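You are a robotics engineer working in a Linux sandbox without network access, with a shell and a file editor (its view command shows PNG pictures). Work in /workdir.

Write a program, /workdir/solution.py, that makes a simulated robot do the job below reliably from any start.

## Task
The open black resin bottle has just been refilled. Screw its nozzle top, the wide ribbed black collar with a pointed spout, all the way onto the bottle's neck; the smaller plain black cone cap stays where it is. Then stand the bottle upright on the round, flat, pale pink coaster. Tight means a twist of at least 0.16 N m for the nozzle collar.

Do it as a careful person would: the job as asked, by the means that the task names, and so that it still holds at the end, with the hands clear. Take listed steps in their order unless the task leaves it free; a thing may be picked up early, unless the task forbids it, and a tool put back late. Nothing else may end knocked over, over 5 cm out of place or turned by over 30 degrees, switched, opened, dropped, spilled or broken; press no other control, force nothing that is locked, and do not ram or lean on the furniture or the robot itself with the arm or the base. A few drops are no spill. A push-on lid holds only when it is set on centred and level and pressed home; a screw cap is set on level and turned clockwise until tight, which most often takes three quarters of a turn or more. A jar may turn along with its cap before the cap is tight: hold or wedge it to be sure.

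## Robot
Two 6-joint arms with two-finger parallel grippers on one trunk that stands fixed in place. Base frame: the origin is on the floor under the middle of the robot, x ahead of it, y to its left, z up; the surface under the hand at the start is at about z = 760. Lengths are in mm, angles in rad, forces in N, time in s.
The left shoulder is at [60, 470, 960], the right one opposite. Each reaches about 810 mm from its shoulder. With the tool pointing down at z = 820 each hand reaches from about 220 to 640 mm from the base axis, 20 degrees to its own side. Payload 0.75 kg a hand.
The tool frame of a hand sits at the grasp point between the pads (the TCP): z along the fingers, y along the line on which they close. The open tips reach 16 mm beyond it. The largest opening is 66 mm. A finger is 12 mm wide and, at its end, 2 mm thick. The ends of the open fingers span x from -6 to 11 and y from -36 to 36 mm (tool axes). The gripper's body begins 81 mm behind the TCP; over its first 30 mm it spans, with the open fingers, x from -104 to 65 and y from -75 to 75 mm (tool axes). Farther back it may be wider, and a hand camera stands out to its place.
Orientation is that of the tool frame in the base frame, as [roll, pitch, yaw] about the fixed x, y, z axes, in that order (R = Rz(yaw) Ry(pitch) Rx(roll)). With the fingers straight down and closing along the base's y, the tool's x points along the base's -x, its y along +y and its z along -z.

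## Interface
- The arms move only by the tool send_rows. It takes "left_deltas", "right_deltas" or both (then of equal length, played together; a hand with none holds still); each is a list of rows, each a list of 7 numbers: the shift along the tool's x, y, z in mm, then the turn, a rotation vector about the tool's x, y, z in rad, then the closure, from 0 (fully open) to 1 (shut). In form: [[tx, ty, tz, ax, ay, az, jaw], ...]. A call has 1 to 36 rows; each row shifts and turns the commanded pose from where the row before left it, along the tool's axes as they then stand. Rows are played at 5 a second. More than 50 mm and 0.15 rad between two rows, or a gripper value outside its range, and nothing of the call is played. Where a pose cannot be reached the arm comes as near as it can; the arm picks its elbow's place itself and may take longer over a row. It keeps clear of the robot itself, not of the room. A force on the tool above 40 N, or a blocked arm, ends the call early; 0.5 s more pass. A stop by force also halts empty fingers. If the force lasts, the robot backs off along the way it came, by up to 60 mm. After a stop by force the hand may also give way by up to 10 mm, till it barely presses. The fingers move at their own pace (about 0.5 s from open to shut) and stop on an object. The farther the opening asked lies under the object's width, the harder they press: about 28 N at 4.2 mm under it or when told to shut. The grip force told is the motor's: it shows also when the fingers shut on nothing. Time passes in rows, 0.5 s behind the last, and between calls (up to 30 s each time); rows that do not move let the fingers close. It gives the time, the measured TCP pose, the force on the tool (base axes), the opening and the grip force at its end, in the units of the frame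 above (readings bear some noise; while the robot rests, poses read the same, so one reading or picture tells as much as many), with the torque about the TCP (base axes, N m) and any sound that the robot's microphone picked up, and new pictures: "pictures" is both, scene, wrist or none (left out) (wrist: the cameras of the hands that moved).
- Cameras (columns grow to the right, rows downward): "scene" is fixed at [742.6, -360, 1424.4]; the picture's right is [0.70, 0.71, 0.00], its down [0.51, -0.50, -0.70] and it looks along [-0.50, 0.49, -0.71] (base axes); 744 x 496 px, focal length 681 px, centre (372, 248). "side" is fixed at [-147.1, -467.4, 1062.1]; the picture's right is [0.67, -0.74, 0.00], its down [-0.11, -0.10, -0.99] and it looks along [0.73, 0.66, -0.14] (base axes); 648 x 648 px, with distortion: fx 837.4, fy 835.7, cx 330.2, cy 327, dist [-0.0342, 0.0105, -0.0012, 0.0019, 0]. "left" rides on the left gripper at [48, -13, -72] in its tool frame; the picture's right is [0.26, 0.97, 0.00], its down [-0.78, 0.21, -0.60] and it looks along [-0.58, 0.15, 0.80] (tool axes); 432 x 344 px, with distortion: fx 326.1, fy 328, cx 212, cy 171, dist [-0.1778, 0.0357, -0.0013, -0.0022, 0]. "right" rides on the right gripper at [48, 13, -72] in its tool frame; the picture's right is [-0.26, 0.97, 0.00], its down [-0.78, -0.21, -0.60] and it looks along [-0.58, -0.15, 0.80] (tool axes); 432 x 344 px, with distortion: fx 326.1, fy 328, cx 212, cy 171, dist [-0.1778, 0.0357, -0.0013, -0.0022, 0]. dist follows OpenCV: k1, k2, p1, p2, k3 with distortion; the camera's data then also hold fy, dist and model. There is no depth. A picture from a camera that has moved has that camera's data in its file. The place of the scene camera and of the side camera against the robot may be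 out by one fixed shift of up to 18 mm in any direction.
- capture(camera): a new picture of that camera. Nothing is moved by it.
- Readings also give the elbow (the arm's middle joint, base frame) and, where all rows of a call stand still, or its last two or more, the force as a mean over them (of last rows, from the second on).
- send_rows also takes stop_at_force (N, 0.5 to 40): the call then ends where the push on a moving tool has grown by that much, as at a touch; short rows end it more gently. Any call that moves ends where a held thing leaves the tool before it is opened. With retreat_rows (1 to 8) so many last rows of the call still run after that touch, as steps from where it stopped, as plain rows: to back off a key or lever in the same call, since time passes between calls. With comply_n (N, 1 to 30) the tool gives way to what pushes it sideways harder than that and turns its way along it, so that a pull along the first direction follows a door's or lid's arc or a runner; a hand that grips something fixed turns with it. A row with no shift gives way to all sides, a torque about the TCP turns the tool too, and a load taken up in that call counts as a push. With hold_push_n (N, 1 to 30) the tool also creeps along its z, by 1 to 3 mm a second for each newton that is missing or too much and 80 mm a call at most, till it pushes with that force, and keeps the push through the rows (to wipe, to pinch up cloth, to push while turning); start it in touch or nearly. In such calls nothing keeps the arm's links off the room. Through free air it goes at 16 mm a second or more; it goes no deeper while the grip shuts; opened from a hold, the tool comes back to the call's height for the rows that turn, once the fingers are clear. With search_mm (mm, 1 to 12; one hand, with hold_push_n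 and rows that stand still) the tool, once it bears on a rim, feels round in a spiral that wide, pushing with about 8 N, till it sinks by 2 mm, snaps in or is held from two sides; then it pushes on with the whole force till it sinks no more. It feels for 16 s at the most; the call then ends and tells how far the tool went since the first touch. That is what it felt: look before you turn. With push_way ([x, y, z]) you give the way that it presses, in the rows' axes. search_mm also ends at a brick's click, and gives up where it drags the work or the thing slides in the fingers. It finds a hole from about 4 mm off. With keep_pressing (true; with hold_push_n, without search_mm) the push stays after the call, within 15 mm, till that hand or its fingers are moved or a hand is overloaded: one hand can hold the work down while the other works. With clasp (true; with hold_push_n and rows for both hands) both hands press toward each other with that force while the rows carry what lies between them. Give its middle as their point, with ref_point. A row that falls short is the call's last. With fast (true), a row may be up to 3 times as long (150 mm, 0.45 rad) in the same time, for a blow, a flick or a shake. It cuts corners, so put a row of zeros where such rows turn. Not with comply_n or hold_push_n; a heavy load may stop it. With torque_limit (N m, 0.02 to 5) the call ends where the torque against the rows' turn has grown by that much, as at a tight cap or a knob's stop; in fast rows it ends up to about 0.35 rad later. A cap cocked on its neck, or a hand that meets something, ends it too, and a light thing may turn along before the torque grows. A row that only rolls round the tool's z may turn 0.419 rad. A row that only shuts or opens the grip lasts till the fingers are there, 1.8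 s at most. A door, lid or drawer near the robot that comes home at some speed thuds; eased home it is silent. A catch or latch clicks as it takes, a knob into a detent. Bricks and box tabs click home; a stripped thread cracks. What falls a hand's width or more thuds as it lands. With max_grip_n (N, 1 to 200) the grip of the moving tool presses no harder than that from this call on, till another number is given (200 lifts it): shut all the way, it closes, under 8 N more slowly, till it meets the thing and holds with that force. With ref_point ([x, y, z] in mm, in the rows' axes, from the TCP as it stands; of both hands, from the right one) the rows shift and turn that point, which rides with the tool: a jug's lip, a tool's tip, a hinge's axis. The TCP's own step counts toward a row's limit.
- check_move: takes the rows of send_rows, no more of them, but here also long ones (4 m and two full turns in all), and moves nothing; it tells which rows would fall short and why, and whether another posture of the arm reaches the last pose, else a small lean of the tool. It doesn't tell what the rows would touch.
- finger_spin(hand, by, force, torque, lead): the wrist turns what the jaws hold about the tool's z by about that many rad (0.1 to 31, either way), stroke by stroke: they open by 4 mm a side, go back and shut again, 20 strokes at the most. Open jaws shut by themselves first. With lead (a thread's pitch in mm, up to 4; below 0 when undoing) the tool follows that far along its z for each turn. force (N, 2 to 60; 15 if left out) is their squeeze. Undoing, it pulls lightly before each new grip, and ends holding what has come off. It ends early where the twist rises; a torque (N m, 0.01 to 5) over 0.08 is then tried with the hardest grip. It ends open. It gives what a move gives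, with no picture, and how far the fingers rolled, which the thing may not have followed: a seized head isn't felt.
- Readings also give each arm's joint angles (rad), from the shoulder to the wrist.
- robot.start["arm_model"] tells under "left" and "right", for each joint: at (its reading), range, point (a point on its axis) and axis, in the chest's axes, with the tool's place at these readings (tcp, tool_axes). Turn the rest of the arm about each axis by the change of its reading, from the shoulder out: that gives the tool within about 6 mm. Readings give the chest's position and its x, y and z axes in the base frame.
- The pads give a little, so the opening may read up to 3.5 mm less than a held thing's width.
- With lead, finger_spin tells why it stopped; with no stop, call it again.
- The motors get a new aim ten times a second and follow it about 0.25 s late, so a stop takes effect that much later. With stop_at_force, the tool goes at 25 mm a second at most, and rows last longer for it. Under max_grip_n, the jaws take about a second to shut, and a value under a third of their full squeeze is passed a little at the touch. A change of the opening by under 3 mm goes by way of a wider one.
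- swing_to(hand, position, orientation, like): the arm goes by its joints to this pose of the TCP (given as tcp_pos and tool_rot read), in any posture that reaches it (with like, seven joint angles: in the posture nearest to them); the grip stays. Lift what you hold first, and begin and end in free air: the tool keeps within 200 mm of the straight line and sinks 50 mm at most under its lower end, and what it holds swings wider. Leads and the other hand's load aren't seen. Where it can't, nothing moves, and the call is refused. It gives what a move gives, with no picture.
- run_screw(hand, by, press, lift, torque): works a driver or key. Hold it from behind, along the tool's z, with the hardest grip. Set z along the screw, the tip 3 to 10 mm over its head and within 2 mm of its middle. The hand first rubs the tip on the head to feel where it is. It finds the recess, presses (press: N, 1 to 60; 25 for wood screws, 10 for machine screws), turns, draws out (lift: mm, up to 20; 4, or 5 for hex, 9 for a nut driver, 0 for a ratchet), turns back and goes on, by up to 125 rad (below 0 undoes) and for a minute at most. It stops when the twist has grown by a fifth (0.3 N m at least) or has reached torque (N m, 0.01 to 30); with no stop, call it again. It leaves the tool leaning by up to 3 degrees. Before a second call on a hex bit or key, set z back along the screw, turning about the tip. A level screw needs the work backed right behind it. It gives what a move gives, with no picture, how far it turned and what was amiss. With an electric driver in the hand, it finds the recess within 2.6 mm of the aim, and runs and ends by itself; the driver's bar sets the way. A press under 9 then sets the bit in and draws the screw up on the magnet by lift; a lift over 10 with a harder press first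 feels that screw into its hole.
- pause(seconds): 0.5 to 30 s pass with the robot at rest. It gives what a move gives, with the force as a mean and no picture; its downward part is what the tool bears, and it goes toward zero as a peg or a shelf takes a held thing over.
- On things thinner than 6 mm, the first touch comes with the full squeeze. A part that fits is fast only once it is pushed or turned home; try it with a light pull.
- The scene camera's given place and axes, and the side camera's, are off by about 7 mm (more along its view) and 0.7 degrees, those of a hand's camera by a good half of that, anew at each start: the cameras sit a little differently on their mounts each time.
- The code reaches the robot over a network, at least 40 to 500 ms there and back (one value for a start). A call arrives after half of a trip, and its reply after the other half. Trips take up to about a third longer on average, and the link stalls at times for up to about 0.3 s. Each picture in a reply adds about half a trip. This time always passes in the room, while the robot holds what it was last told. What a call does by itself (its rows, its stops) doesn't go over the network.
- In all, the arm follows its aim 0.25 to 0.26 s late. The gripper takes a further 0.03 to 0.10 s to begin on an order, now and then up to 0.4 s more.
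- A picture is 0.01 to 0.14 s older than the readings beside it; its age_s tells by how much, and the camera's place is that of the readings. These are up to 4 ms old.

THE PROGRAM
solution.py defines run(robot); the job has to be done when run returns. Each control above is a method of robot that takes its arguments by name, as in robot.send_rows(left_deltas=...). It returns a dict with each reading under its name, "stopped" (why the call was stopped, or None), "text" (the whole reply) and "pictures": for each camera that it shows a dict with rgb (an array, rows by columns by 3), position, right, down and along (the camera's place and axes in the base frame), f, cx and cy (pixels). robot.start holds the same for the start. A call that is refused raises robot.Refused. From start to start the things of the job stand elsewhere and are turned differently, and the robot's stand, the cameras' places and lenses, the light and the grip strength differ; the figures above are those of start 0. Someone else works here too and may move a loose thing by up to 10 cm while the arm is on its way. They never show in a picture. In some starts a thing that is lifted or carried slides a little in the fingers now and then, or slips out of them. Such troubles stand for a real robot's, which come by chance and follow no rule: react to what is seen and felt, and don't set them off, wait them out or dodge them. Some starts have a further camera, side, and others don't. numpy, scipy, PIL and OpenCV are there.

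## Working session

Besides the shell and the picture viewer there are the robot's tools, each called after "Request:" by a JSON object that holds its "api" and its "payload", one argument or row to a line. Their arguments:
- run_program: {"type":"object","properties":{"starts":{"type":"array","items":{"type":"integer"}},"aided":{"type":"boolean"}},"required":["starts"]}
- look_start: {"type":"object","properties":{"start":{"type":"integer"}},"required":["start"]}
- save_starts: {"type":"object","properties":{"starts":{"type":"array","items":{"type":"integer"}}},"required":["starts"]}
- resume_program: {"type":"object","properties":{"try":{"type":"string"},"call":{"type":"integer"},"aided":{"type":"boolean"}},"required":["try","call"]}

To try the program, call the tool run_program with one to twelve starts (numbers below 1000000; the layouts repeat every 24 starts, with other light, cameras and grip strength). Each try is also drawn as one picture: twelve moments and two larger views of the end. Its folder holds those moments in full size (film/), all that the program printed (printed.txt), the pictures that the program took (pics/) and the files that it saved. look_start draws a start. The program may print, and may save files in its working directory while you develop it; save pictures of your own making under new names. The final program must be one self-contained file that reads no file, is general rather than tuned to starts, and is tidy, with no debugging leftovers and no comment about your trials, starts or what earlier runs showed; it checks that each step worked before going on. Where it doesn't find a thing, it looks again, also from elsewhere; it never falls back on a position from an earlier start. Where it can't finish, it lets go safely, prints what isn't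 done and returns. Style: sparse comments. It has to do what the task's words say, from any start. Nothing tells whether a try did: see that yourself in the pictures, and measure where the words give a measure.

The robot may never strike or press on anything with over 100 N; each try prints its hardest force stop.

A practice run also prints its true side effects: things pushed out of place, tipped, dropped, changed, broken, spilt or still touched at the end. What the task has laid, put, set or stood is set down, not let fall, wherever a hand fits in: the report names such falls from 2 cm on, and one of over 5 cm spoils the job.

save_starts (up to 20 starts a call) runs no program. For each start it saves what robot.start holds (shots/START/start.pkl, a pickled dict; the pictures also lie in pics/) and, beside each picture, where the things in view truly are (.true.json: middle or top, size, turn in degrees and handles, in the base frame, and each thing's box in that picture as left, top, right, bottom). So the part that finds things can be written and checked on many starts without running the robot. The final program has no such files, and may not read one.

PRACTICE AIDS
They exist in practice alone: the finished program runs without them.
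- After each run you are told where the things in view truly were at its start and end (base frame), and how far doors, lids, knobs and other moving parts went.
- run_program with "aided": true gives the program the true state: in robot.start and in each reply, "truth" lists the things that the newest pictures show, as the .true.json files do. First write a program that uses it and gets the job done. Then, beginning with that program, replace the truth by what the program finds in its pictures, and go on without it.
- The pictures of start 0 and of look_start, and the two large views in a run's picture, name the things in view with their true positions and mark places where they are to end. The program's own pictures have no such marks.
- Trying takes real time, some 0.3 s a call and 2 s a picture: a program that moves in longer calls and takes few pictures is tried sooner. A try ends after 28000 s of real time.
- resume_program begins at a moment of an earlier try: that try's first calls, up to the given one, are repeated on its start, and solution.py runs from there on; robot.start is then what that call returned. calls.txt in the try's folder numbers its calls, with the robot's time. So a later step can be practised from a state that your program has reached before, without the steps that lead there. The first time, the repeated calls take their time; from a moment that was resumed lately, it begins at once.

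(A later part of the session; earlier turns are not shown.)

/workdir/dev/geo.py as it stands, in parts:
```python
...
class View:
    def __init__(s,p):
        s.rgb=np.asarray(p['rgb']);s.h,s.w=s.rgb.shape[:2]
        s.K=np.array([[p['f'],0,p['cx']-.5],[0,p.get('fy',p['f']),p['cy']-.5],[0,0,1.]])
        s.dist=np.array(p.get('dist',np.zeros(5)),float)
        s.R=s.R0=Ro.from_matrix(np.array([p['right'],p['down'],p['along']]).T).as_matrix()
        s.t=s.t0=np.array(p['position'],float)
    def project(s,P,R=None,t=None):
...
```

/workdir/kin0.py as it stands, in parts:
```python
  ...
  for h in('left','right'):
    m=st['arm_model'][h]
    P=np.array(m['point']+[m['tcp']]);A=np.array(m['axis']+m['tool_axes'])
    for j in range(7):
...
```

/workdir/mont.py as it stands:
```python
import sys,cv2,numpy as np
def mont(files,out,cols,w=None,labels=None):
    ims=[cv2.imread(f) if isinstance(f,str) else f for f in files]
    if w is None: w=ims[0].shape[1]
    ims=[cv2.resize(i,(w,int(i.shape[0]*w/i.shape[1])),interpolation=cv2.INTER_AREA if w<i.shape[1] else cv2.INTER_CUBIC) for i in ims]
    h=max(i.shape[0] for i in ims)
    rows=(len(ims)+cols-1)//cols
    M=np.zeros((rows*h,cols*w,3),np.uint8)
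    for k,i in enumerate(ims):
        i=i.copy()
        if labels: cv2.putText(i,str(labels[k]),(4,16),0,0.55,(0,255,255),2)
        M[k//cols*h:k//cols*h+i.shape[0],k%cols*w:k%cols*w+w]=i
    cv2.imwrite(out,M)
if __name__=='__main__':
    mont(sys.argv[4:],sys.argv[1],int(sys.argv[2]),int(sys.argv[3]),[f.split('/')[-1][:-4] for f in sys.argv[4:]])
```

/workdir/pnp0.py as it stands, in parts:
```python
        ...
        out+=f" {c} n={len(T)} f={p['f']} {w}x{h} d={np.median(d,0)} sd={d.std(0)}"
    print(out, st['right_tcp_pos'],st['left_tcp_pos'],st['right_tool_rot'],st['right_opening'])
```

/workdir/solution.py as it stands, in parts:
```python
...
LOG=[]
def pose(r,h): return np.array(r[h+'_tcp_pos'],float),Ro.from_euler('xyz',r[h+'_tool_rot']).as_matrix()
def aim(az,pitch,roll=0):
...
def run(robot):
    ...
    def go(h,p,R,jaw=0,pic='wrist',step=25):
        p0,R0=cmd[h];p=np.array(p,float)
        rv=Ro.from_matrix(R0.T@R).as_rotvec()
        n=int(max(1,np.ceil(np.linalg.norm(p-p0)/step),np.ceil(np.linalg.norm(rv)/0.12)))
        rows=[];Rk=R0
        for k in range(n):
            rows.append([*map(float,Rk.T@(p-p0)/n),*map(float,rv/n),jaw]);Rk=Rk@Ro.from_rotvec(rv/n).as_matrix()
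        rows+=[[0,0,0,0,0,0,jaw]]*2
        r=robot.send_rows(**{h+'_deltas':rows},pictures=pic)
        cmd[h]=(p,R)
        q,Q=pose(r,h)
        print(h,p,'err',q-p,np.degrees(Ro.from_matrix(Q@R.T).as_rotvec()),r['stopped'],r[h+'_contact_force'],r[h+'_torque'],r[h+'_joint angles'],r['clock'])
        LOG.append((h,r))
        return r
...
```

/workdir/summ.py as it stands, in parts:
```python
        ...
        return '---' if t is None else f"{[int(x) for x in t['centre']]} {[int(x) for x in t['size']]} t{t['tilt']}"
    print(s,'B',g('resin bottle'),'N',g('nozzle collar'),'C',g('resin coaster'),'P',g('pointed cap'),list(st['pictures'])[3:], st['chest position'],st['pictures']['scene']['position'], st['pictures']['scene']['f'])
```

```bash
cd /workdir; mkdir -p src; cat > src/10_base.py <<'E'
"""Screws the nozzle top onto the resin bottle and stands the bottle on the coaster.

The wood grain of the bench ties all pictures together, which calibrates arms and cameras.
Things are located by fitting their outlines. One hand holds the bottle, the other screws.
"""
import cv2
import numpy as np
from scipy import ndimage
from scipy.spatial.transform import Rotation

BENCH = 760.0
UP = np.array([0.0, 0.0, 1.0])
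MAP_CORNER = np.array([152.0, -648.0])
MAP_SIZE = (704, 1152)


class Trouble(Exception):
    """A step did not work."""


def unit(v):
    return v / np.maximum(np.linalg.norm(v, axis=-1, keepdims=True), 1e-9)


def turn(vector):
    return cv2.Rodrigues(np.asarray(vector, float))[0]


def turn_vector(matrix):
    return Rotation.from_matrix(matrix).as_rotvec()


def frame(axes, origin):
    pose = np.eye(4)
    pose[:3, :3], pose[:3, 3] = axes, origin
    return pose


def shifted(pose, shift):
    return frame(pose[:3, :3], pose[:3, 3] + shift)


def nudged(pose, step):
    return frame(turn(step[3:]) @ pose[:3, :3], pose[:3, 3] + step[:3])


def gap(pose, origin):
    """The step that nudges origin to pose."""
    return np.r_[pose[:3, 3] - origin[:3, 3], turn_vector(pose[:3, :3] @ origin[:3, :3].T)]


def standing(xy, z=BENCH):
    return frame(np.eye(3), [xy[0], xy[1], z])


def angle(a, b):
    return np.degrees(np.arccos(np.clip(unit(a) @ unit(b), -1, 1)))


def pointing(heading, pitch, roll=0.0):
    """Tool axes for fingers that dip by pitch toward heading (degrees)."""
    heading, pitch, roll = np.radians([heading, pitch, roll])
    return turn(UP * heading) @ turn([0, np.pi / 2 + pitch, 0]) @ turn(UP * roll)


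def slopes(function, size, step=1e-5):
    value = function(np.zeros(size))
    return value, np.array([(function(d) - value) / step for d in np.eye(size) * step]).T


class Arm:
    """An arm as its motors read it, and as it truly stands."""

    # Expected spread of the errors: joint zeros, the arm's foot, the camera's mount.
    SPREAD = np.r_[.02, .02, .02, .07, .07, .07, 6, 6, 6, .008, .008, .008, 4, 4, 4, .006, .006, .006]

    def __init__(self, name, start):
        model, chest = start["arm_model"][name], np.array(start["chest position"])
        self.name = name
        self.used = [j for j, axis in enumerate(model["axis"]) if any(axis)]
        self.at, self.limits = (np.array(model[key])[self.used] for key in ("at", "range"))
        self.points = np.array(model["point"])[self.used] + chest
        self.axes = unit(np.array(model["axis"])[self.used])
        self.home = frame(turn(turn_vector(np.array(model["tool_axes"]).T)), model["tcp"] + chest)
        self.shoulder = self.points[1]
        self.side = np.sign(self.shoulder[1])
        self.errors = np.zeros(len(self.SPREAD))
        self.jaw = 0.0
        self.read(start)
        self.aim = self.q.copy()
        self.mount = np.linalg.inv(self.chain(self.q)[0]) @ camera_pose(start["pictures"][name])

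    def chain(self, q):
        """The tool's pose by the motors, and its Jacobian."""
        rot, shift, points, axes = np.eye(3), np.zeros(3), [], []
        for point, axis, by in zip(self.points, self.axes, q - self.at):
            points.append(rot @ point + shift)
            axes.append(rot @ axis)
            rot = rot @ turn(axis * by)
            shift = points[-1] - rot @ point
        pose, axes = frame(rot, shift) @ self.home, np.array(axes)
        return pose, np.r_[np.cross(axes, pose[:3, 3] - np.array(points)).T, axes.T]

    def read(self, reply):
        """Takes over a reply; the finer pose reading sharpens the coarse joint readings."""
        q = np.array(reply[self.name + "_joint angles"])[self.used]
        told = frame(Rotation.from_euler("xyz", reply[self.name + "_tool_rot"]).as_matrix(),
                     reply[self.name + "_tcp_pos"])
        self.q = self.sharpened(q, told)
        self.opening = reply[self.name + "_opening"]

    def sharpened(self, q, told):
        pose, jacobian = self.chain(q)
        weight = np.repeat([1 / 0.08, 1 / 0.0005], 3)
        rows = np.r_[jacobian * weight[:, None], np.eye(6) / 0.001]
        return q + np.linalg.lstsq(rows, np.r_[gap(told, pose) * weight, np.zeros(6)], rcond=None)[0]

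    def tool(self, q=None, errors=None):
        q = self.q if q is None else q
        errors = self.errors if errors is None else errors
        foot = nudged(frame(np.eye(3), self.shoulder), errors[6:12])
        return foot @ shifted(self.chain(q + errors[:6])[0], -self.shoulder)

    def camera(self, q, errors=None):
        errors = self.errors if errors is None else errors
        return self.tool(q, errors) @ nudged(self.mount, errors[12:18])

    def solve(self, pose, seed=None):
        """Joint readings at which the tool truly has this pose, or None."""
        q = self.guess(pose) if seed is None else seed.copy()
        weight = np.repeat([1.0, 200.0], 3)
        for _ in range(40):
            miss = gap(pose, self.tool(q)) * weight
            if np.abs(miss).max() < 0.02:
                inside = (q > self.limits[:, 0] + 0.04) & (q < self.limits[:, 1] - 0.04)
                return q if inside.all() and q[2] > 0.4 else None
            jacobian = self.chain(q + self.errors[:6])[1] * weight[:, None]
            step = np.linalg.solve(jacobian.T @ jacobian + 4 * np.eye(6), jacobian.T @ miss)
            q = q + step * min(1, 0.4 / np.abs(step).max())
        return None

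    def guess(self, pose):
        wrist = pose[:3, 3] - 200 * pose[:3, 2] - self.shoulder
        bend = np.arccos(min(np.linalg.norm(wrist) / 606, 0.99))
        lean = np.arctan2(np.hypot(*wrist[:2]), wrist[2]) - bend - 0.196
        q = np.array([-self.side * np.arctan2(wrist[1], wrist[0]), lean, 2 * bend + 0.196, 0, 0, 0])
        rest = self.chain(q)[0][:3, :3].T @ pose[:3, :3]
        way = 1 if rest[0, 2] >= 0 else -1
        q[3] = -self.side * np.arctan2(way * rest[1, 2], way * rest[0, 2])
        q[4] = way * np.arccos(np.clip(rest[2, 2], -1, 1))
        q[5] = -self.side * turn_vector(self.chain(q)[0][:3, :3].T @ pose[:3, :3])[2]
        return q - self.errors[:6]

    def heading(self, point):
        return np.degrees(np.arctan2(point[1] - self.shoulder[1], point[0] - self.shoulder[0]))

    def distance(self, points):
        return np.linalg.norm(np.asarray(points)[..., :2] - self.shoulder[:2], axis=-1)


def camera_pose(picture):
    axes = np.array([picture["right"], picture["down"], picture["along"]]).T
    return frame(turn(turn_vector(axes)), picture["position"])


def sample(image, pixels):
    return ndimage.map_coordinates(image, [pixels[..., 1], pixels[..., 0]], order=1, mode="nearest")


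class View:
    """A picture and the best known pose of its camera."""

    def __init__(self, name, picture, arm=None):
        self.name, self.arm = name, arm
        self.rgb = np.asarray(picture["rgb"], np.float32)
        self.size = np.array(self.rgb.shape[1::-1])
        self.focal = np.array([picture["f"], picture.get("fy", picture["f"])], float)
        self.centre = np.array([picture["cx"], picture["cy"]]) - 0.5
        self.dist = np.array(picture.get("dist", np.zeros(5)), float)
        self.told = self.pose = camera_pose(picture)
        if arm:
            self.q = arm.sharpened(arm.q, self.told @ np.linalg.inv(arm.mount))
            self.pose = arm.camera(self.q)
        red, _, blue = cv2.split(cv2.GaussianBlur(self.rgb, (0, 0), 1.5) + 3)
        self.wood = (red > 1.1 * blue) & (red > 0.4 * np.percentile(red, 90))
        self.wood_colour = np.percentile(self.rgb[self.wood] if self.wood.sum() > 2000
                                         else self.rgb.reshape(-1, 3), 60, axis=0) + 1
        self.grain = self.bare = None

    def project(self, points):
        local = (points - self.pose[:3, 3]) @ self.pose[:3, :3]
        x, y = (np.clip(local[..., k] / np.maximum(local[..., 2], 1e-3), -5, 5) for k in (0, 1))
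        k1, k2, p1, p2, k3 = self.dist
        r = np.minimum(x * x + y * y, 2.0)
        gain = 1 + r * (k1 + r * (k2 + r * k3))
        return self.centre + self.focal * np.stack([x * gain + 2 * p1 * x * y + p2 * (r + 2 * x * x),
                                                    y * gain + 2 * p2 * x * y + p1 * (r + 2 * y * y)], -1)

    def shows(self, pixels, margin=2):
        return ((pixels >= margin) & (pixels <= self.size - 1 - margin)).all(-1)

    def rays(self, cells):
        points = np.c_[cells + MAP_CORNER, np.full(len(cells), BENCH)]
        return unit((points - self.pose[:3, 3]) @ self.pose[:3, :3])

    def flatten(self):
        """Draws the wood grain as seen from straight above, one pixel to the millimetre."""
        x, y = (MAP_CORNER[k] + 1.5 + 4 * np.arange(MAP_SIZE[k] // 4) for k in (0, 1))
        points = np.stack([*np.meshgrid(x, y), np.full((len(y), len(x)), BENCH)], -1)
        steep = unit(self.pose[:3, 3] - points)[..., 2] > 0.35
        pixels = cv2.resize(self.project(points).astype(np.float32), MAP_SIZE)
        wood = cv2.erode(self.wood.astype(np.uint8), np.ones((7, 7), np.uint8), borderValue=0)
        self.bare = cv2.remap(wood, pixels, None, cv2.INTER_NEAREST) & cv2.resize(steep.astype(np.uint8), MAP_SIZE)
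        grey = self.rgb.mean(2)
        excess = self.focal[0] / (self.pose[2, 3] - BENCH)
        if excess > 1.5:
            grey = cv2.GaussianBlur(grey, (0, 0), 0.4 * min(excess, 5))
        grey = np.log(cv2.remap(grey, pixels, None, cv2.INTER_CUBIC).clip(0) + 5)
        mask = self.bare.astype(np.float32)

        def blur(image, sigma):
            return cv2.GaussianBlur(image * mask, (0, 0), sigma) / (cv2.GaussianBlur(mask, (0, 0), sigma) + 1e-6)

        grain = blur(grey, 0.8) - blur(grey, 5)
        grain *= mask / np.sqrt(blur(grain ** 2, 8) + 1e-5)
        self.grain = np.clip(128 + 40 * grain, 0, 255).astype(np.uint8)


def on_bench(rays, pose):
    ways = rays @ pose[:3, :3].T
    return pose[:3, 3] + ways * (BENCH - pose[2, 3]) / np.minimum(ways[:, 2:], -0.05)


def likeness(a, b, window):
    a, b = a.astype(np.float32) - 128, b.astype(np.float32) - 128
    ab, aa, bb = (cv2.blur(image, (window, window)) for image in (a * b, a * a, b * b))
    return ab / np.sqrt(np.maximum(aa * bb, 1e5))


class Calibration:
    """Adjusts cameras and arms until all pictures agree on the bench's grain."""

    def __init__(self, arms):
        self.arms, self.views, self.links = arms, [], []

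    def rebuild(self, views):
        self.views, self.links = self.views + views, []
        self.link_by_features()
        self.adjust([40, 20, 10, 5, 3, 2, 1, 1])
        self.links = []
        for k, view in enumerate(self.views):
            view.flatten()
            self.link_by_flow(view, self.views[:k], 8)
        self.adjust([1, 0.5, 0.5, 0.5])

    def add(self, view):
        view.flatten()
        if self.link_by_flow(view, self.views, 4):
            self.views.append(view)
            self.adjust([3, 1, 0.5])

    def ties(self, arm):
        """How many of this arm's pictures agree with others."""
        return len({id(view) for a, b, rays_a, rays_b in self.links for view in (a, b) if view.arm is arm
                    and np.median(np.abs(self.mismatch(a.pose, b.pose, rays_a, rays_b))) < 0.4})

    def link_by_features(self):
        sift, matcher, known = cv2.SIFT_create(1500, 3, 0.02, 20), cv2.BFMatcher(), []
        for view in self.views:
            view.flatten()
            keys, marks = sift.detectAndCompute(view.grain, view.bare)
            if len(keys) < 30:
                continue
            cells = np.array([key.pt for key in keys])
            for other, other_cells, other_marks in known:
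                pairs = np.array([(m.queryIdx, m.trainIdx) for m, n in matcher.knnMatch(marks, other_marks, 2)
                                  if m.distance < 0.8 * n.distance], int).reshape(-1, 2)
                here, there = cells[pairs[:, 0]], other_cells[pairs[:, 1]]
                near = np.linalg.norm(here - there, axis=1) < 80
                self.link(view, other, here[near], there[near], 2.0)
            known.append((view, cells, marks))

    def link_by_flow(self, view, others, most):
        made = 0
        for other in sorted(others, key=lambda o: -np.count_nonzero((o.bare & view.bare)[::8, ::8])):
            shared = cv2.erode(view.bare & other.bare, np.ones((15, 15), np.uint8))
            spacing = int(np.clip(np.sqrt(np.count_nonzero(shared) / 300), 6, 20))
            here = (np.argwhere(shared[::spacing, ::spacing])[:, ::-1] * spacing).astype(np.float32, order="C")
            if len(here) < 20 or made == most:
                break
            there, found, error = cv2.calcOpticalFlowPyrLK(view.grain, other.grain, here, None,
                                                           winSize=(21, 21), maxLevel=2)
            good = (found[:, 0] > 0) & (error[:, 0] < 25) & (np.linalg.norm(there - here, axis=1) < 12)
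            made += self.link(view, other, here[good], there[good], 0.8)
        return made

    def link(self, view, other, here, there, tolerance):
        if len(here) < 16:
            return False
        agree = cv2.findHomography(here, there, cv2.RANSAC, tolerance)[1][:, 0] > 0
        if agree.sum() < 16:
            return False
        self.links.append((view, other, view.rays(here[agree]), other.rays(there[agree])))
        return True

    @staticmethod
    def mismatch(pose_a, pose_b, rays_a, rays_b):
        a, b = on_bench(rays_a, pose_a), on_bench(rays_b, pose_b)
        blur = np.hypot(*(((p - pose[:3, 3]) ** 2).sum(1) / (pose[2, 3] - BENCH)
                          for p, pose in ((a, pose_a), (b, pose_b))))
        return ((a - b)[:, :2] * 400 / blur[:, None]).ravel()

    def adjust(self, tolerances):
        count, size = len(self.views), len(Arm.SPREAD)
        slot = {view: 6 * k + np.arange(6) for k, view in enumerate(self.views)}
        slot.update({arm: 6 * count + size * k + np.arange(size) for k, arm in enumerate(self.arms)})
        total = 6 * count + size * len(self.arms)

        def include(index, miss, jacobian, weight):
            normal[np.ix_(index, index)] += jacobian.T @ (jacobian * weight[:, None])
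            pull[index] -= jacobian.T @ (weight * miss)

        for tolerance in tolerances:
            normal, pull = np.zeros((total, total)), np.zeros(total)
            for a, b, rays_a, rays_b in self.links:
                miss, jacobian = slopes(lambda d: self.mismatch(nudged(a.pose, d[:6]), nudged(b.pose, d[6:]),
                                                                rays_a, rays_b), 12)
                include(np.r_[slot[a], slot[b]], miss, jacobian, 2 / (tolerance + miss ** 2 / tolerance) ** 2)
            for view in self.views:
                arm = view.arm
                if arm:
                    miss, jacobian = slopes(lambda d: gap(nudged(view.pose, d[:6]),
                                                          arm.camera(view.q, arm.errors + d[6:])), 6 + size)
                    weight = np.repeat([0.3, 0.001], 3) ** -2
                    include(np.r_[slot[view], slot[arm]], miss, jacobian, weight / (1 + weight @ miss ** 2 / 30))
                else:
                    include(slot[view], gap(view.pose, view.told), np.eye(6), np.repeat([11, 0.008], 3) ** -2)
            for arm in self.arms:
                include(slot[arm], arm.errors, np.eye(size), Arm.SPREAD ** -2)
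            step = np.linalg.solve(normal, pull)
            for view in self.views:
                view.pose = nudged(view.pose, step[slot[view]])
            for arm in self.arms:
                arm.errors = arm.errors + step[slot[arm]]

    def bare_bench(self):
        """Map of where pictures from different places show the same grain."""
        votes = np.zeros(MAP_SIZE[::-1], int)
        for k, view in enumerate(self.views):
            view.flatten()
            for other in self.views[:k]:
                if np.linalg.norm(gap(view.pose, other.pose)[:3]) > 80:
                    votes += (likeness(view.grain, other.grain, 15) > 0.65) & (view.bare & other.bare > 0)
        return votes >= 2
E
cat > src/20_things.py <<'E'


class Shape:
    """A round thing, given by its profile: (radius, height) from the foot to the top."""

    def __init__(self, name, profile, black=True):
        self.name, self.black = name, black
        self.profile = np.array(profile, float)
        self.radius, self.height = self.profile.max(0)
        around = np.linspace(0, 2 * np.pi, 60, endpoint=False)
        self.spokes = np.c_[np.cos(around), np.sin(around), 0 * around]
        self.rings = self.profile[:, :1, None] * self.spokes + self.profile[:, 1:, None] * UP

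    def contrast(self, view):
        """The picture as values that are about 1 on wood and under 0.4 on this thing."""
        red, _, blue = cv2.split(((view.rgb + 1) / view.wood_colour).astype(np.float32))
        if self.black:
            return red
        return cv2.GaussianBlur(1 - 3 * np.log((blue + 0.15) / (red + 0.15)) * (red > 0.4), (0, 0), 0.7)

    def mask(self, view, pose, zoom=1):
        rings = ((view.project(self.rings @ pose[:3, :3].T + pose[:3, 3]) + 0.5) * zoom - 0.5) * 16
        mask = np.zeros(view.size[::-1] * zoom, np.uint8)
        for k in range(len(rings) - 1):
            hull = cv2.convexHull(np.round(rings[k:k + 2].reshape(-1, 2)).astype(np.int32))
            cv2.fillConvexPoly(mask, hull, 1, shift=4)
        return mask

    def outline(self, view, pose):
        """Points on the outline: in space, in the picture, and their outward ways there."""
        eye = (view.pose[:3, 3] - pose[:3, 3]) @ pose[:3, :3]
        sides = np.diff(np.r_[[[0, 0]], self.profile, [[0, self.height]]], axis=0)
        normals = unit(sides[:, ::-1] * [1, -1])
        points, outward = [], []
        for k, ring in enumerate(self.rings):
            below, above = (n[0] * self.spokes + n[1] * UP for n in normals[k:k + 2])
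            rim = (below * (eye - ring)).sum(1) * (above * (eye - ring)).sum(1) < 0
            way = unit(np.cross(np.cross(UP, self.spokes), eye - ring))
            way *= np.sign((way * (below + above)).sum(1))[:, None]
            rim &= np.arange(len(ring)) % max(1, round(14 / self.profile[k, 0])) == 0
            points += list(ring[rim])
            outward += list(way[rim])
        for (radius, z), side, normal in zip(self.profile, sides[1:-1], normals[1:-1]):
            cosine = (normal[0] * radius + normal[1] * (z - eye[2])) / max(normal[0] * np.hypot(*eye[:2]), 1e-6)
            count = int(np.linalg.norm(side) / 2)
            for way in (-1, 1) if abs(cosine) < 1 else ():
                bearing = np.arctan2(eye[1], eye[0]) + way * np.arccos(cosine)
                spoke = np.array([np.cos(bearing), np.sin(bearing), 0])
                points += [(radius + side[0] * t) * spoke + (z + side[1] * t) * UP
                           for t in (np.arange(count) + 0.5) / max(count, 1)]
                outward += [normal[0] * spoke + normal[1] * UP] * count
        points = np.reshape(points, (-1, 3)) @ pose[:3, :3].T + pose[:3, 3]
        pixels = view.project(points)
        ways = unit(view.project(points + 0.1 * np.reshape(outward, (-1, 3)) @ pose[:3, :3].T) - pixels)
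        outer = (sample(self.mask(view, pose, 2), (pixels + 1.5 * ways) * 2 + 0.5) == 0) | ~view.shows(pixels)
        return points[outer], pixels[outer], ways[outer]

    def edges(self, view, image, pixels, ways, reach):
        """How far outward of each outline point the picture's edge lies, and whether there is one."""
        offsets = np.arange(-reach - 3, reach + 3.01, 0.5)
        spots = pixels[:, None] + offsets[:, None] * ways[:, None]
        along = ways[:, None, ::-1] * [1, -1]
        values = sum(sample(image, spots + k * along) for k in (-1, 0, 1)) / 3
        inner, outer = values[:, :-10], values[:, 10:]
        rise = values[:, 7:-3] - values[:, 3:-7]
        valid = (inner < 0.45) & (outer - inner > 0.14) & (outer > 1.8 * inner) & view.shows(spots[:, 5:-5], 3)
        peak = valid[:, 1:-1] & (rise[:, 1:-1] >= rise[:, :-2]) & (rise[:, 1:-1] > rise[:, 2:])
        merit = peak * rise[:, 1:-1] / (1 + (offsets[6:-6] / reach) ** 2)
        best, each = merit.argmax(1), np.arange(len(pixels))
        before, top, after = (rise[each, best + k] for k in range(3))
        fine = 0.25 * (after - before) / np.maximum(2 * top - before - after, 1e-6)
        return offsets[best + 6] + np.clip(fine, -0.5, 0.5), merit[each, best] > 0.04

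    def fit(self, views, pose, spread=(20, 20, 0, 0, 0, 0), reaches=(6, 4, 2.5, 1.5, 1, 1)):
        """Moves pose, as far as spread allows, until the outline lies on the pictures' edges."""
        start, images = pose, [self.contrast(view) for view in views]
        prior = np.diag(np.maximum(spread, 1e-5) ** -2.0)
        for reach in reaches:
            normal, pull = prior.copy(), -prior @ gap(pose, start)
            for view, image in zip(views, images):
                points, pixels, ways = self.outline(view, pose)
                if not view.shows(pixels).any():
                    continue
                scale = view.focal[0] / np.linalg.norm(points.mean(0) - view.pose[:3, 3])
                offset, found = self.edges(view, image, pixels, ways, max(2, round(reach * scale)))
                levers = points - pose[:3, 3]
                jacobian = slopes(lambda d: (view.project(points + d[:3] + np.cross(d[3:], levers)) * ways).sum(1), 6)[1]
                noise = np.hypot(0.7, 0.7 * scale)
                weight = found / (1 + (offset / max(0.7, 0.5 * reach * scale)) ** 2) ** 2 / noise ** 2
                normal += jacobian.T @ (jacobian * weight[:, None])
                pull += jacobian.T @ (weight * offset)
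            pose = nudged(pose, np.linalg.solve(normal, pull))
        return pose

    def evidence(self, view, pose):
        """The shares of the outline that the picture confirms and that it contradicts."""
        points, pixels, ways = self.outline(view, pose)
        shown = view.shows(pixels, 4)
        if not shown.any():
            return 0.0, 0.0
        image = self.contrast(view)
        scale = view.focal[0] / np.linalg.norm(points.mean(0) - view.pose[:3, 3])
        slack = max(0.9, 0.8 * scale)
        offset, found = self.edges(view, image, pixels, ways, round(2 * slack))
        good = shown & found & (np.abs(offset) < slack)
        bad = shown & ~good & (sample(image, pixels - (slack + 1) * ways) > 0.6)
        return good.mean(), bad.mean()

    def merit(self, views, pose):
        return sum(max(good - 2 * bad, -0.5) for good, bad in (self.evidence(view, pose) for view in views))

    def candidates(self, view, most=4):
        """Places where this thing may stand, by one picture."""
        image = self.contrast(view)
        cells = np.stack(np.meshgrid(*(MAP_CORNER[k] + np.arange(0, MAP_SIZE[k], 3) for k in (0, 1))), -1)
        feet = np.dstack([cells, np.full(cells.shape[:2], BENCH)])
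        middle = view.project(feet + 0.2 * self.height * UP)
        likely = view.shows(middle) & (sample(cv2.erode(image, np.ones((5, 5))), middle) < 0.5)
        feet = feet[likely]
        toward = unit((view.pose[:3, 3] - feet) * [1, 1, 0])
        across = np.cross(UP, toward)

        def filled(radius, bearing, z):
            pixels = view.project(feet + radius * (np.cos(bearing) * toward + np.sin(bearing) * across) + z * UP)
            return np.where(view.shows(pixels), np.clip(2 - sample(image, pixels) / 0.3, 0, 1), 0.5)

        bearings = np.linspace(-1, 1, 9) * (1.6 if self.black else 2.8)
        foot = np.mean([filled(self.radius - 3, b, 3) - filled(self.radius + 4, b, 3) for b in bearings], 0)
        spine = np.mean([filled(0, 0, z) for z in np.linspace(0.1, 0.9, 6) * self.height], 0)
        score = np.zeros(likely.shape)
        score[likely] = foot * spine
        peaks = np.argwhere((score == ndimage.maximum_filter(score, 9)) & (score > 0.35))
        return [standing(cells[i, j]) for i, j in sorted(peaks, key=lambda p: -score[p[0], p[1]])[:most]]


BOTTLE = Shape("bottle", [(19, 0), (20.5, 2), (20.5, 76), (19.5, 80), (16, 84), (11.3, 87), (11.3, 103)])
NOZZLE = Shape("nozzle top", [(14.5, 0), (14.5, 21), (13.5, 22.5), (8.5, 22.6), (8.5, 28), (10, 28.5), (10, 30.5),
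                              (7, 31), (1.8, 68)])
CONE_CAP = Shape("cone cap", [(13, 0), (12.5, 12), (5, 45), (3, 48)])
COASTER = Shape("coaster", [(45, 0), (45, 5), (44, 6)], black=False)
E
cat > src/30_rig.py <<'E'


class Rig:
    """Moves the arms by their true poses and takes pictures."""

    def __init__(self, robot):
        self.robot, self.reply = robot, robot.start
        self.arms = {name: Arm(name, robot.start) for name in ("left", "right")}
        self.calibration = Calibration(list(self.arms.values()))
        self.first = {name: View(name, picture, self.arms.get(name))
                      for name, picture in robot.start["pictures"].items()}
        self.fixed = [name for name in self.first if name not in self.arms]

    def look(self, name, calibrate=True):
        view = View(name, self.robot.capture(camera=name)["pictures"][name], self.arms.get(name))
        if not view.arm:
            view.pose = self.first[name].pose
        elif calibrate:
            self.calibration.add(view)
        return view

    def take(self, reply):
        self.reply = reply
        for arm in self.arms.values():
            arm.read(reply)
        return reply

    def play(self, paths, **options):
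        """Sends each arm's aim through its joint values; tells whether all rows were played."""
        length = max(map(len, paths.values()))
        for first in range(0, length, 36):
            rows = {}
            for arm, path in paths.items():
                rows[arm.name + "_deltas"] = deltas = []
                for k in range(first, min(first + 36, length)):
                    aim = path[min(k, len(path) - 1)]
                    step = np.linalg.inv(arm.chain(arm.aim)[0]) @ arm.chain(aim)[0]
                    deltas.append(np.round([*step[:3, 3], *turn_vector(step[:3, :3]), arm.jaw], 7).tolist())
                    arm.aim = aim
            reply = self.take(self.robot.send_rows(**rows, **options))
            if reply["stopped"] or any("out of reach" in key for key in reply):
                for arm in paths:
                    arm.aim = arm.q.copy()
                return False
        return True

    def line(self, arm, poses, step):
        """Aims that carry the tool straight through these true poses, keeping its present lag."""
        q, path = arm.q, []
        for pose in poses:
            origin = arm.tool(q)
            way = gap(pose, origin)
            count = int(max(np.linalg.norm(way[:3]) / step, np.linalg.norm(way[3:]) / 0.11)) + 1
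            for share in np.arange(1, count + 1) / count:
                q = arm.solve(nudged(origin, way * share), q)
                if q is None:
                    raise Trouble(f"the {arm.name} hand cannot reach {np.round(pose[:3, 3])}")
                path.append(q + arm.aim - arm.q)
        return path

    def move(self, arm, *poses, step=20, **options):
        if not self.play({arm: self.line(arm, poses, step)}, **options):
            raise Trouble(f"the {arm.name} hand was stopped: {self.reply['stopped'] or 'out of reach'}")

    def settle(self, arm, pose, within=0.5, tries=8):
        for _ in range(tries):
            miss = gap(pose, arm.tool())
            if np.linalg.norm(miss * [1, 1, 0.5, 40, 40, 20]) < within:
                return True
            self.move(arm, pose, step=5)
        return False

    def swing(self, arm, q):
        pose, like = arm.chain(q)[0], np.zeros(7)
        like[arm.used] = q
        reply = self.take(self.robot.swing_to(
            hand=arm.name, position=pose[:3, 3].tolist(), like=like.tolist(),
            orientation=Rotation.from_matrix(pose[:3, :3]).as_euler("xyz").tolist()))
        arm.aim = arm.q.copy() if reply["stopped"] else q

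    def grip(self, arm, jaw, **options):
        arm.jaw = jaw
        self.play({arm: [arm.aim] * 3}, **options)
E
cat > src/90_debug.py <<'E'


import pickle as _pk, time as _tm, traceback as _tb
np.set_printoptions(precision=2, suppress=True, linewidth=200)
class _Log:
    def __init__(s, robot):
        s.r = robot; s.start = robot.start; s.Refused = robot.Refused; s.log = [('start', {}, robot.start)]
    def __getattr__(s, name):
        def call(**k):
            try: r = getattr(s.r, name)(**k)
            except s.Refused as e:
                s.log.append((name, k, {'refused': str(e)})); print('  REFUSED', name, e); raise
            s.log.append((name, k, r))
            known = ('text','clock','tcp_pos','tool_rot','contact_force','mean force','_torque','_opening','gripper_force','joint angles','_elbow','joints allow','chest ','truth','pictures','taken')
            x = {a: b for a, b in r.items() if b and not any(w in a for w in known)}
            if x: print('  #%d' % (len(s.log) - 1), name, r.get('clock'), x)
            return r
        return call
_run = run
def run(robot):
    L = _Log(robot); t = _tm.time(); c = _tm.process_time()
    try: _run(L)
    except Exception: print(_tb.format_exc())
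    finally:
        _pk.dump(L.log, open('log.pkl', 'wb')); print('real %.0f cpu %.0f' % (_tm.time() - t, _tm.process_time() - c))
E
cat > dev/exp1.py <<'E'

SURVEY = [((300, 300, 1020), 20, 95, 0), ((500, 260, 980), 100, 85, 0), ((380, 160, 950), 15, 65, 0),
          ((420, 200, 1050), -30, 100, 0), ((330, 170, 960), 55, 100, 0), ((480, 200, 980), 33, 55, 130)]
def run(robot):
    rig = Rig(robot)
    views = list(rig.first.values())
    for (x, y, z), heading, pitch, roll in SURVEY:
        paths = {}
        for arm in rig.arms.values():
            pose = frame(pointing(-arm.side * heading, pitch, -arm.side * roll), [x, arm.side * y, z])
            p = rig.line(arm, [pose], 30); paths[arm] = p + p[-1:] * 2
        print(rig.play(paths), [(a.q - a.aim) * 1000 for a in paths], rig.reply['clock'])
        views += [rig.look(n, False) for n in rig.arms]
    rig.calibration.rebuild(views)
    for a in rig.arms.values(): print(a.name, rig.calibration.ties(a), a.errors / Arm.SPREAD)
    def look(arm):
        v = rig.look(arm.name, False); p = v.pose; rig.calibration.add(v)
        print(arm.name, 'surprise', gap(v.pose, p) * [1, 1, 1, 57, 57, 57], 'q', arm.q, 'lag', (arm.q - arm.aim) * 1000, rig.reply['clock'])
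    for arm in rig.arms.values():
        s = arm.side
        for (x, y, z), pitch, roll in [((480, 160, 930), 15, 150), ((400, 170, 950), 20, -140), ((450, 180, 930), 15, 0)]:
            rig.swing(arm, arm.solve(frame(pointing(arm.heading([x, s * y]), pitch, roll), [x, s * y, z])))
            rig.take(robot.pause(seconds=0.5))
            look(arm)
        rig.look('scene'); rig.look('side')
        rig.swing(arm, arm.solve(frame(pointing(arm.heading([400, s * 200]), 90), [400, s * 200, 950])))
        rig.take(robot.pause(seconds=0.5))
        look(arm)
        for p in [(430, 250, 850), (430, 250, 810), (400, 280, 830), (400, 280, 950)]:
            pose = frame(pointing(arm.heading([p[0], s * p[1]]), 90), [p[0], s * p[1], p[2]])
            for k in range(6):
                rig.move(arm, pose, step=10)
                print('   miss', gap(arm.tool(), pose) * [1, 1, 1, 57, 57, 57], 'lag', (arm.q - arm.aim) * 1000)
            look(arm)
    for a in rig.arms.values(): print(a.name, rig.calibration.ties(a), a.errors / Arm.SPREAD)
    for v in rig.calibration.views:
        print(v.name, gap(v.pose, v.arm.camera(v.q) if v.arm else v.told) * [1, 1, 1, 57, 57, 57])
E
cat > dev/core.py <<'E'
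import glob,pickle,sys
exec(''.join(open(f).read() for f in sorted(glob.glob('/workdir/src/[1-8]*.py'))))
np.set_printoptions(precision=2,suppress=True,linewidth=200)
sys.path.insert(0,'/workdir')
from mont import mont
class Replay:
    class Refused(Exception): pass
    class End(BaseException): pass
    def __init__(s,d,upto=None):
        s.log=pickle.load(open(glob.glob(f'/workdir/runs/{d}*')[0]+'/log.pkl','rb'))[:upto];s.start=s.log[0][2];s.k=0
    def __getattr__(s,name):
        def call(**k):
            s.k+=1
            if s.k>=len(s.log) or s.log[s.k][0]!=name or k.get('camera')!=s.log[s.k][1].get('camera'): raise s.End(f'{s.k} {name}')
            r=s.log[s.k][2]
            if 'refused' in r: raise s.Refused(r['refused'])
            return r
        return call
E
python3 - <<'E'
import sys;sys.path.insert(0,'dev')
from core import *
exec(open('dev/exp1.py').read())
class R: start=pickle.load(open('shots/0/start.pkl','rb'))
rig=Rig(R)
for arm in rig.arms.values():
    print(arm.mount,arm.q-arm.at)
    for (x, y, z), heading, pitch, roll in SURVEY:
        pose = frame(pointing(-arm.side * heading, pitch, -arm.side * roll), [x, arm.side * y, z])
        p=rig.line(arm,[pose],30);arm.q=arm.aim=p[-1];print(len(p),p[-1],arm.guess(pose))
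E
cat src/[123]*.py dev/exp1.py src/90_debug.py > solution.py
```

```text
[[  0.25  -0.78  -0.58  48.54]
 [  0.97   0.2    0.15 -12.69]
 [ -0.    -0.6    0.8  -71.45]
 [  0.     0.     0.     1.  ]] [ 0.  0. -0. -0.  0.  0.]
7 [ 0.6  -0.15  1.87  0.02  1.5   0.25] [ 0.6  -0.16  1.87  0.02  1.51  0.25]
13 [ 0.41  0.45  1.2   0.08  1.47 -1.34] [ 0.41  0.44  1.2   0.08  1.47 -1.34]
14 [ 0.88  0.13  1.84 -0.34  0.83  0.8 ] [ 0.88  0.12  1.85 -0.34  0.84  0.8 ]
9 [0.57 0.38 1.09 0.16 1.75 1.12] [0.57 0.37 1.09 0.16 1.75 1.12]
14 [ 0.85  0.3   1.51 -0.02  1.5  -0.11] [ 0.85  0.3   1.51 -0.02  1.51 -0.11]
25 [0.57 0.15 1.78 0.01 0.6  2.26] [0.57 0.14 1.78 0.01 0.62 2.26]
[[ -0.26  -0.78  -0.58  47.8 ]
 [  0.97  -0.21  -0.15  13.29]
 [  0.    -0.6    0.8  -72.26]
 [  0.     0.     0.     1.  ]] [ 0. -0.  0.  0.  0. -0.]
5 [ 0.6  -0.15  1.87  0.02  1.5   0.25] [ 0.6  -0.16  1.87  0.02  1.51  0.25]
13 [ 0.41  0.45  1.2   0.08  1.47 -1.34] [ 0.41  0.44  1.2   0.08  1.47 -1.34]
14 [ 0.88  0.13  1.85 -0.34  0.83  0.8 ] [ 0.88  0.12  1.85 -0.34  0.84  0.8 ]
9 [0.57 0.38 1.09 0.16 1.75 1.12] [0.57 0.37 1.09 0.16 1.75 1.12]
14 [ 0.85  0.3   1.51 -0.02  1.5  -0.11] [ 0.85  0.3   1.51 -0.02  1.51 -0.11]
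25 [0.57 0.15 1.78 0.01 0.6  2.26] [0.57 0.14 1.78 0.01 0.62 2.26]
```

Request:
{"api": "run_program", "payload": {
  "starts": [0,10],
  "aided": true
}}

```text
start 0: the program ran to its end; ended at 155 s after 102 calls; force stops 0; side effects: none; picture: runs/004_start0/film.png
truly, at the start (base frame, mm): resin bottle middle [427.0, -85.0, 811.0], turned 18.0 degrees; resin coaster middle [500.0, 193.0, 763.0], turned -74.0 degrees; nozzle collar middle [500.0, -170.0, 794.0], turned -90.0 degrees; agate palette middle [579.0, 81.0, 763.0], turned -90.0 degrees; flower earring middle [574.0, -18.0, 769.0], turned -90.0 degrees; flower earring middle [577.0, 18.0, 769.0], turned -90.0 degrees; round silicone mould middle [572.0, 0.0, 765.0], turned -90.0 degrees; pointed cap middle [670.0, -165.0, 784.0], turned -90.0 degrees; finished ring middle [665.0, -257.0, 765.0], turned -70.0 degrees; trinket dish middle [665.0, -275.0, 767.0], turned -90.0 degrees; finished ring middle [664.0, -292.0, 765.0], turned -10.0 degrees; torch button middle [622.0, -385.0, 773.0], slid to -0.0 (shut 0.0, open 2.0); curing torch middle [670.0, -385.0, 773.0], turned 0.0 degrees; tweezers middle [670.0, 222.0, 764.0], turned 7.0 degrees; tweezer leaf middle [661.0, 226.0, 764.0], turned to -0.0 degrees (shut 0.0, open 5.0)
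truly, at the end (base frame, mm): resin bottle middle [427.0, -85.0, 811.0], turned 18.0 degrees; resin coaster middle [500.0, 193.0, 763.0], turned -74.0 degrees; nozzle collar middle [500.0, -170.0, 794.0], turned -90.0 degrees; flower dish middle [655.0, 295.0, 767.0], turned -90.0 degrees; finished ring middle [664.0, -292.0, 765.0], turned -10.0 degrees; finished ring middle [665.0, -257.0, 765.0], turned -70.0 degrees; trinket dish middle [665.0, -275.0, 767.0], turned -90.0 degrees; pressed sprig middle [638.0, 406.0, 763.0], turned -84.0 degrees; agate palette middle [579.0, 81.0, 763.0], turned -90.0 degrees; tweezer leaf middle [661.0, 226.0, 764.0], turned to -0.0 degrees (shut 0.0, open 5.0); tweezers middle [670.0, 222.0, 764.0], turned 7.0 degrees; pink flower case lid middle [649.0, 405.0, 775.0], turned to -0.0 degrees (shut 0.0, open 125.0); pointed cap middle [670.0, -165.0, 784.0], turned -90.0 degrees; pink flower case middle [650.0, 405.0, 767.0], turned -90.0 degrees; curing torch middle [670.0, -385.0, 773.0], turned 0.0 degrees; pressed sprig middle [661.0, 404.0, 763.0], turned 96.0 degrees
truly, parts that move: torch button slides from 0 (shut) to 2 (open) mm: -0 at the start, -0 to -0 on the way, -0 at the end; tweezer leaf turns from 0 (shut) to 5 (open) degrees: -0 at the start, -0 to -0 on the way, -0 at the end; pink flower case lid turns from 0 (shut) to 125 (open) degrees: -0 at the start, -0 to -0 on the way, -0 at the end
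] lag [-2.95 29.17 11.73 -1.32 -1.58 -4.42]
   miss [ 0.54  0.21  1.3   0.23 -0.31 -0.06] lag [-3.59 24.45 13.96 -0.27 -5.82 -4.72]
right surprise [-0.14 -0.22 -0.01 -0.02  0.04  0.01] q [0.5  0.34 1.93 0.07 0.87 0.07] lag [-3.59 24.45 13.96 -0.27 -5.82 -4.72] 145.9
   miss [-1.17 -0.5  -5.37 -0.45  0.84 -0.05] lag [-3.32 36.68 16.29  0.03 -3.75 -3.82]
   miss [-0.3   0.31  0.31 -0.07  0.24 -0.05] lag [-2.75 38.6  12.57  1.06  2.24 -2.64]
   miss [ 0.15  0.17  1.34  0.    0.06 -0.06] lag [-2.85 38.36  8.2   1.62  7.71 -1.88]
   miss [ 1.19  0.97  1.73  0.17 -0.28 -0.03] lag [-2.32 37.67  3.04  1.93  7.8  -0.83]
   miss [ 2.37  1.52  2.23  0.38 -0.62 -0.02] lag [-2.13 36.23 -2.76  2.48  2.4  -0.45]
   miss [-0.2   0.08  0.05  0.14 -0.21 -0.02] lag [-1.88 33.03  1.43  2.85 -3.    0.04]
right surprise [ 0.27  0.22 -0.21  0.03 -0.06  0.03] q [0.5  0.14 1.76 0.07 1.24 0.07] lag [-1.88 33.03  1.43  2.85 -3.    0.04] 154.8
left 14 [-0.51 -0.23 -0.25  0.95 -0.81  0.24 -0.73  0.54  0.11 -0.35  0.64  0.2   1.03  0.27  0.71 -0.04  0.32 -0.06]
right 14 [ 0.55 -0.13  0.22 -0.87 -0.1  -1.08  0.55  0.19  0.01 -0.87 -0.09  0.22  1.01  0.35 -1.79 -0.74  0.23 -0.1 ]
scene [  4.27 -11.63  -0.15  -0.39   0.18  -0.34]
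right [ 0.14 -0.12 -0.02 -0.    0.02 -0.02]
left [-0.03  0.19  0.13 -0.02  0.03  0.03]
side [ -0.67  -3.12 -10.43   0.04  -0.43  -0.07]
left [ 0.14  0.17  0.12 -0.01 -0.01 -0.05]
right [-0.32  0.08  0.01 -0.01 -0.01  0.01]
left [-0.12 -0.02 -0.46 -0.07  0.    0.04]
right [ 0.21 -0.12  0.01 -0.01  0.03  0.02]
left [-0.2   0.11 -0.1   0.01  0.   -0.03]
right [-0.27 -0.32  0.16  0.02  0.   -0.02]
left [ 0.02 -0.11 -0.25 -0.02  0.01  0.06]
right [-0.05  0.16  0.11 -0.   -0.   -0.02]
left [-0.15 -0.02  0.38 -0.01  0.02  0.02]
right [-0.33 -0.05  0.23 -0.02 -0.01  0.  ]
left [ 0.   -0.16 -0.21  0.02 -0.01 -0.02]
right [-0.02 -0.19  0.02 -0.02  0.03 -0.01]
left [ 0.1  -0.18 -0.13  0.02 -0.05 -0.05]
left [ 0.14  0.12  0.02  0.03 -0.06  0.  ]
left [-0.31 -0.1  -0.08  0.01 -0.    0.06]
left [ 0.03  0.06  0.38 -0.01 -0.    0.04]
left [ 0.14 -0.13 -0.11  0.01 -0.01 -0.01]
left [ 0.01  0.12  0.27  0.01 -0.    0.  ]
left [ 0.19 -0.05  0.01  0.03 -0.    0.  ]
right [ 0.05  0.09 -0.    0.02 -0.05 -0.04]
right [-0.07 -0.02  0.11  0.01 -0.    0.02]
right [ 0.32  0.18 -0.28  0.03  0.02  0.02]
right [ 0.27  0.11 -0.15 -0.01 -0.02 -0.01]
right [-0.    0.23 -0.03 -0.02  0.   -0.01]
right [-0.13 -0.21  0.02 -0.02  0.04  0.01]
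right [ 0.23  0.18 -0.21  0.03 -0.05  0.02]
real 145 cpu 44

start 10: the program ran to its end; ended at 159 s after 102 calls; force stops 0; side effects: none; picture: runs/004_start10/film.png
truly, at the start (base frame, mm): resin bottle middle [357.0, 14.0, 811.0], turned 138.0 degrees; resin coaster middle [407.0, 156.0, 763.0], turned 177.0 degrees; nozzle collar middle [450.0, -120.0, 794.0], turned -90.0 degrees; pointed cap middle [620.0, -115.0, 784.0], turned -90.0 degrees; agate palette middle [575.0, 131.0, 763.0], turned -90.0 degrees; flower earring middle [570.0, 32.0, 769.0], turned -90.0 degrees; flower earring middle [573.0, 68.0, 769.0], turned -90.0 degrees; round silicone mould middle [568.0, 50.0, 765.0], turned -90.0 degrees; finished ring middle [615.0, -207.0, 765.0], turned -70.0 degrees; trinket dish middle [615.0, -225.0, 767.0], turned -90.0 degrees; finished ring middle [614.0, -242.0, 765.0], turned -10.0 degrees; torch button middle [572.0, -335.0, 773.0], slid to -0.0 (shut 0.0, open 2.0); tweezers middle [620.0, 272.0, 764.0], turned 7.0 degrees; tweezer leaf middle [611.0, 276.0, 764.0], turned to -0.0 degrees (shut 0.0, open 5.0)
truly, at the end (base frame, mm): resin bottle middle [357.0, 14.0, 811.0], turned 138.0 degrees; resin coaster middle [407.0, 156.0, 763.0], turned 177.0 degrees; nozzle collar middle [450.0, -120.0, 794.0], turned -90.0 degrees; torch button middle [572.0, -335.0, 773.0], slid to -0.0 (shut 0.0, open 2.0); tweezer leaf middle [611.0, 276.0, 764.0], turned to -0.0 degrees (shut 0.0, open 5.0); tweezers middle [620.0, 272.0, 764.0], turned 7.0 degrees; flower dish middle [605.0, 345.0, 767.0], turned -90.0 degrees; finished ring middle [614.0, -242.0, 765.0], turned -10.0 degrees; curing torch middle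 [620.0, -335.0, 773.0], turned 0.0 degrees; trinket dish middle [615.0, -225.0, 767.0], turned -90.0 degrees; finished ring middle [615.0, -207.0, 765.0], turned -70.0 degrees; agate palette middle [575.0, 131.0, 763.0], turned -90.0 degrees; pressed sprig middle [588.0, 456.0, 763.0], turned -84.0 degrees; pink flower case lid middle [599.0, 455.0, 775.0], turned to -0.0 degrees (shut 0.0, open 125.0); pointed cap middle [620.0, -115.0, 784.0], turned -90.0 degrees; pink flower case middle [600.0, 455.0, 767.0], turned -90.0 degrees
truly, parts that move: torch button slides from 0 (shut) to 2 (open) mm: -0 at the start, -0 to -0 on the way, -0 at the end; tweezer leaf turns from 0 (shut) to 5 (open) degrees: -0 at the start, -0 to -0 on the way, -0 at the end; pink flower case lid turns from 0 (shut) to 125 (open) degrees: -0 at the start, -0 to -0 on the way, -0 at the end; heat gun switch slides from 0 (shut) to 10 (open) mm: -0 at the start, -0 to -0 on the way, -0 at the end
  0.05] lag [-3.34 30.9   7.11 -2.55 -2.31  3.41]
   miss [ 0.1   0.93  1.79  0.03 -0.33  0.35] lag [-0.26 25.78  7.94 -5.48 -3.35  2.35]
right surprise [-0.34 -0.41  0.04  0.    0.05 -0.03] q [ 0.48  0.35  1.9   0.07  0.89 -0.05] lag [-0.26 25.78  7.94 -5.48 -3.35  2.35] 149.7
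   miss [-2.48  0.94 -6.97 -0.21  0.96  0.16] lag [ 2.66 38.34 15.27 -0.44 -6.69  0.6 ]
   miss [0.39 0.79 0.83 0.01 0.07 0.15] lag [ 3.56 40.28  9.67  0.36 -2.04 -1.29]
   miss [ 0.95  0.47  2.5   0.09 -0.13  0.04] lag [ 3.29 39.2   2.36  0.59  3.59 -2.26]
   miss [ 1.87  0.32  2.92  0.29 -0.37 -0.15] lag [ 0.89 36.68 -4.4   2.15  4.8  -2.36]
   miss [ 1.01  0.5   1.7  -0.07 -0.49 -0.03] lag [ 3.4  34.04 -6.76 -3.37  2.78  2.51]
   miss [-0.97 -0.37 -0.21  0.17  0.07 -0.05] lag [ 2.2  30.83 -1.6  -0.04  0.51  1.11]
right surprise [-0.24 -0.63  0.12 -0.01  0.01 -0.03] q [ 0.48  0.16  1.74  0.08  1.25 -0.05] lag [ 2.2  30.83 -1.6  -0.04  0.51  1.11] 158.6
left 14 [-0.42 -0.15  0.22  0.52  0.36 -0.04  0.73  0.33  0.13 -0.46  0.08  0.17  0.57 -0.24  1.07  1.38 -0.83  0.01]
right 14 [ 0.82  0.44  0.46 -0.85 -0.24  0.42 -0.45  0.38  0.25 -0.74 -1.61  0.33 -1.42 -1.29  1.57 -0.98 -0.13  0.1 ]
scene [ -6.35 -10.22 -14.86  -0.3    0.49   0.13]
right [ 0.02  0.08  0.07  0.02 -0.01 -0.02]
left [ 0.09 -0.14  0.02  0.03 -0.    0.01]
side [ 0.58 -4.12 -5.55 -0.1  -0.06  0.21]
left [0.12 0.08 0.16 0.02 0.03 0.  ]
right [ 0.14  0.41 -0.19  0.   -0.03 -0.  ]
left [ 0.01  0.11 -0.12  0.    0.   -0.01]
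right [-0.12  0.49  0.07  0.    0.01  0.04]
left [-0.01  0.28 -0.03 -0.03  0.    0.02]
right [ 0.02  0.04  0.09  0.04 -0.08 -0.  ]
left [ 0.13  0.09  0.01  0.02 -0.02 -0.02]
right [ 0.08  0.05 -0.14  0.01  0.05 -0.  ]
left [ 0.12  0.22 -0.14 -0.01  0.05  0.04]
right [ 0.07  0.32  0.18 -0.03 -0.02  0.04]
left [-0.13 -0.02 -0.05 -0.03 -0.01 -0.05]
right [ 0.13  0.16 -0.18  0.04 -0.01  0.03]
left [ 0.26 -0.25  0.05 -0.   -0.   -0.01]
left [-0.02  0.18 -0.13  0.01 -0.02  0.03]
left [-0.25 -0.34 -0.02  0.02 -0.04  0.01]
left [ 0.06 -0.19  0.01 -0.   -0.01 -0.01]
left [-0.11  0.1  -0.04 -0.02  0.01 -0.01]
left [-0.17  0.    0.13 -0.03 -0.   -0.01]
left [-0.09 -0.11  0.14  0.01 -0.04  0.02]
right [ 0.33 -0.01 -0.1   0.   -0.03 -0.03]
right [-0.06 -0.01 -0.14 -0.   -0.    0.06]
right [-0.11 -0.22  0.34  0.02  0.04  0.  ]
right [-0.07 -0.43 -0.04 -0.01 -0.01  0.01]
right [ 0.02  0.04 -0.16 -0.01 -0.02 -0.01]
right [-0.23 -0.32  0.07  0.    0.04 -0.02]
right [-0.26 -0.62  0.15 -0.01  0.   -0.04]
real 139 cpu 43
```

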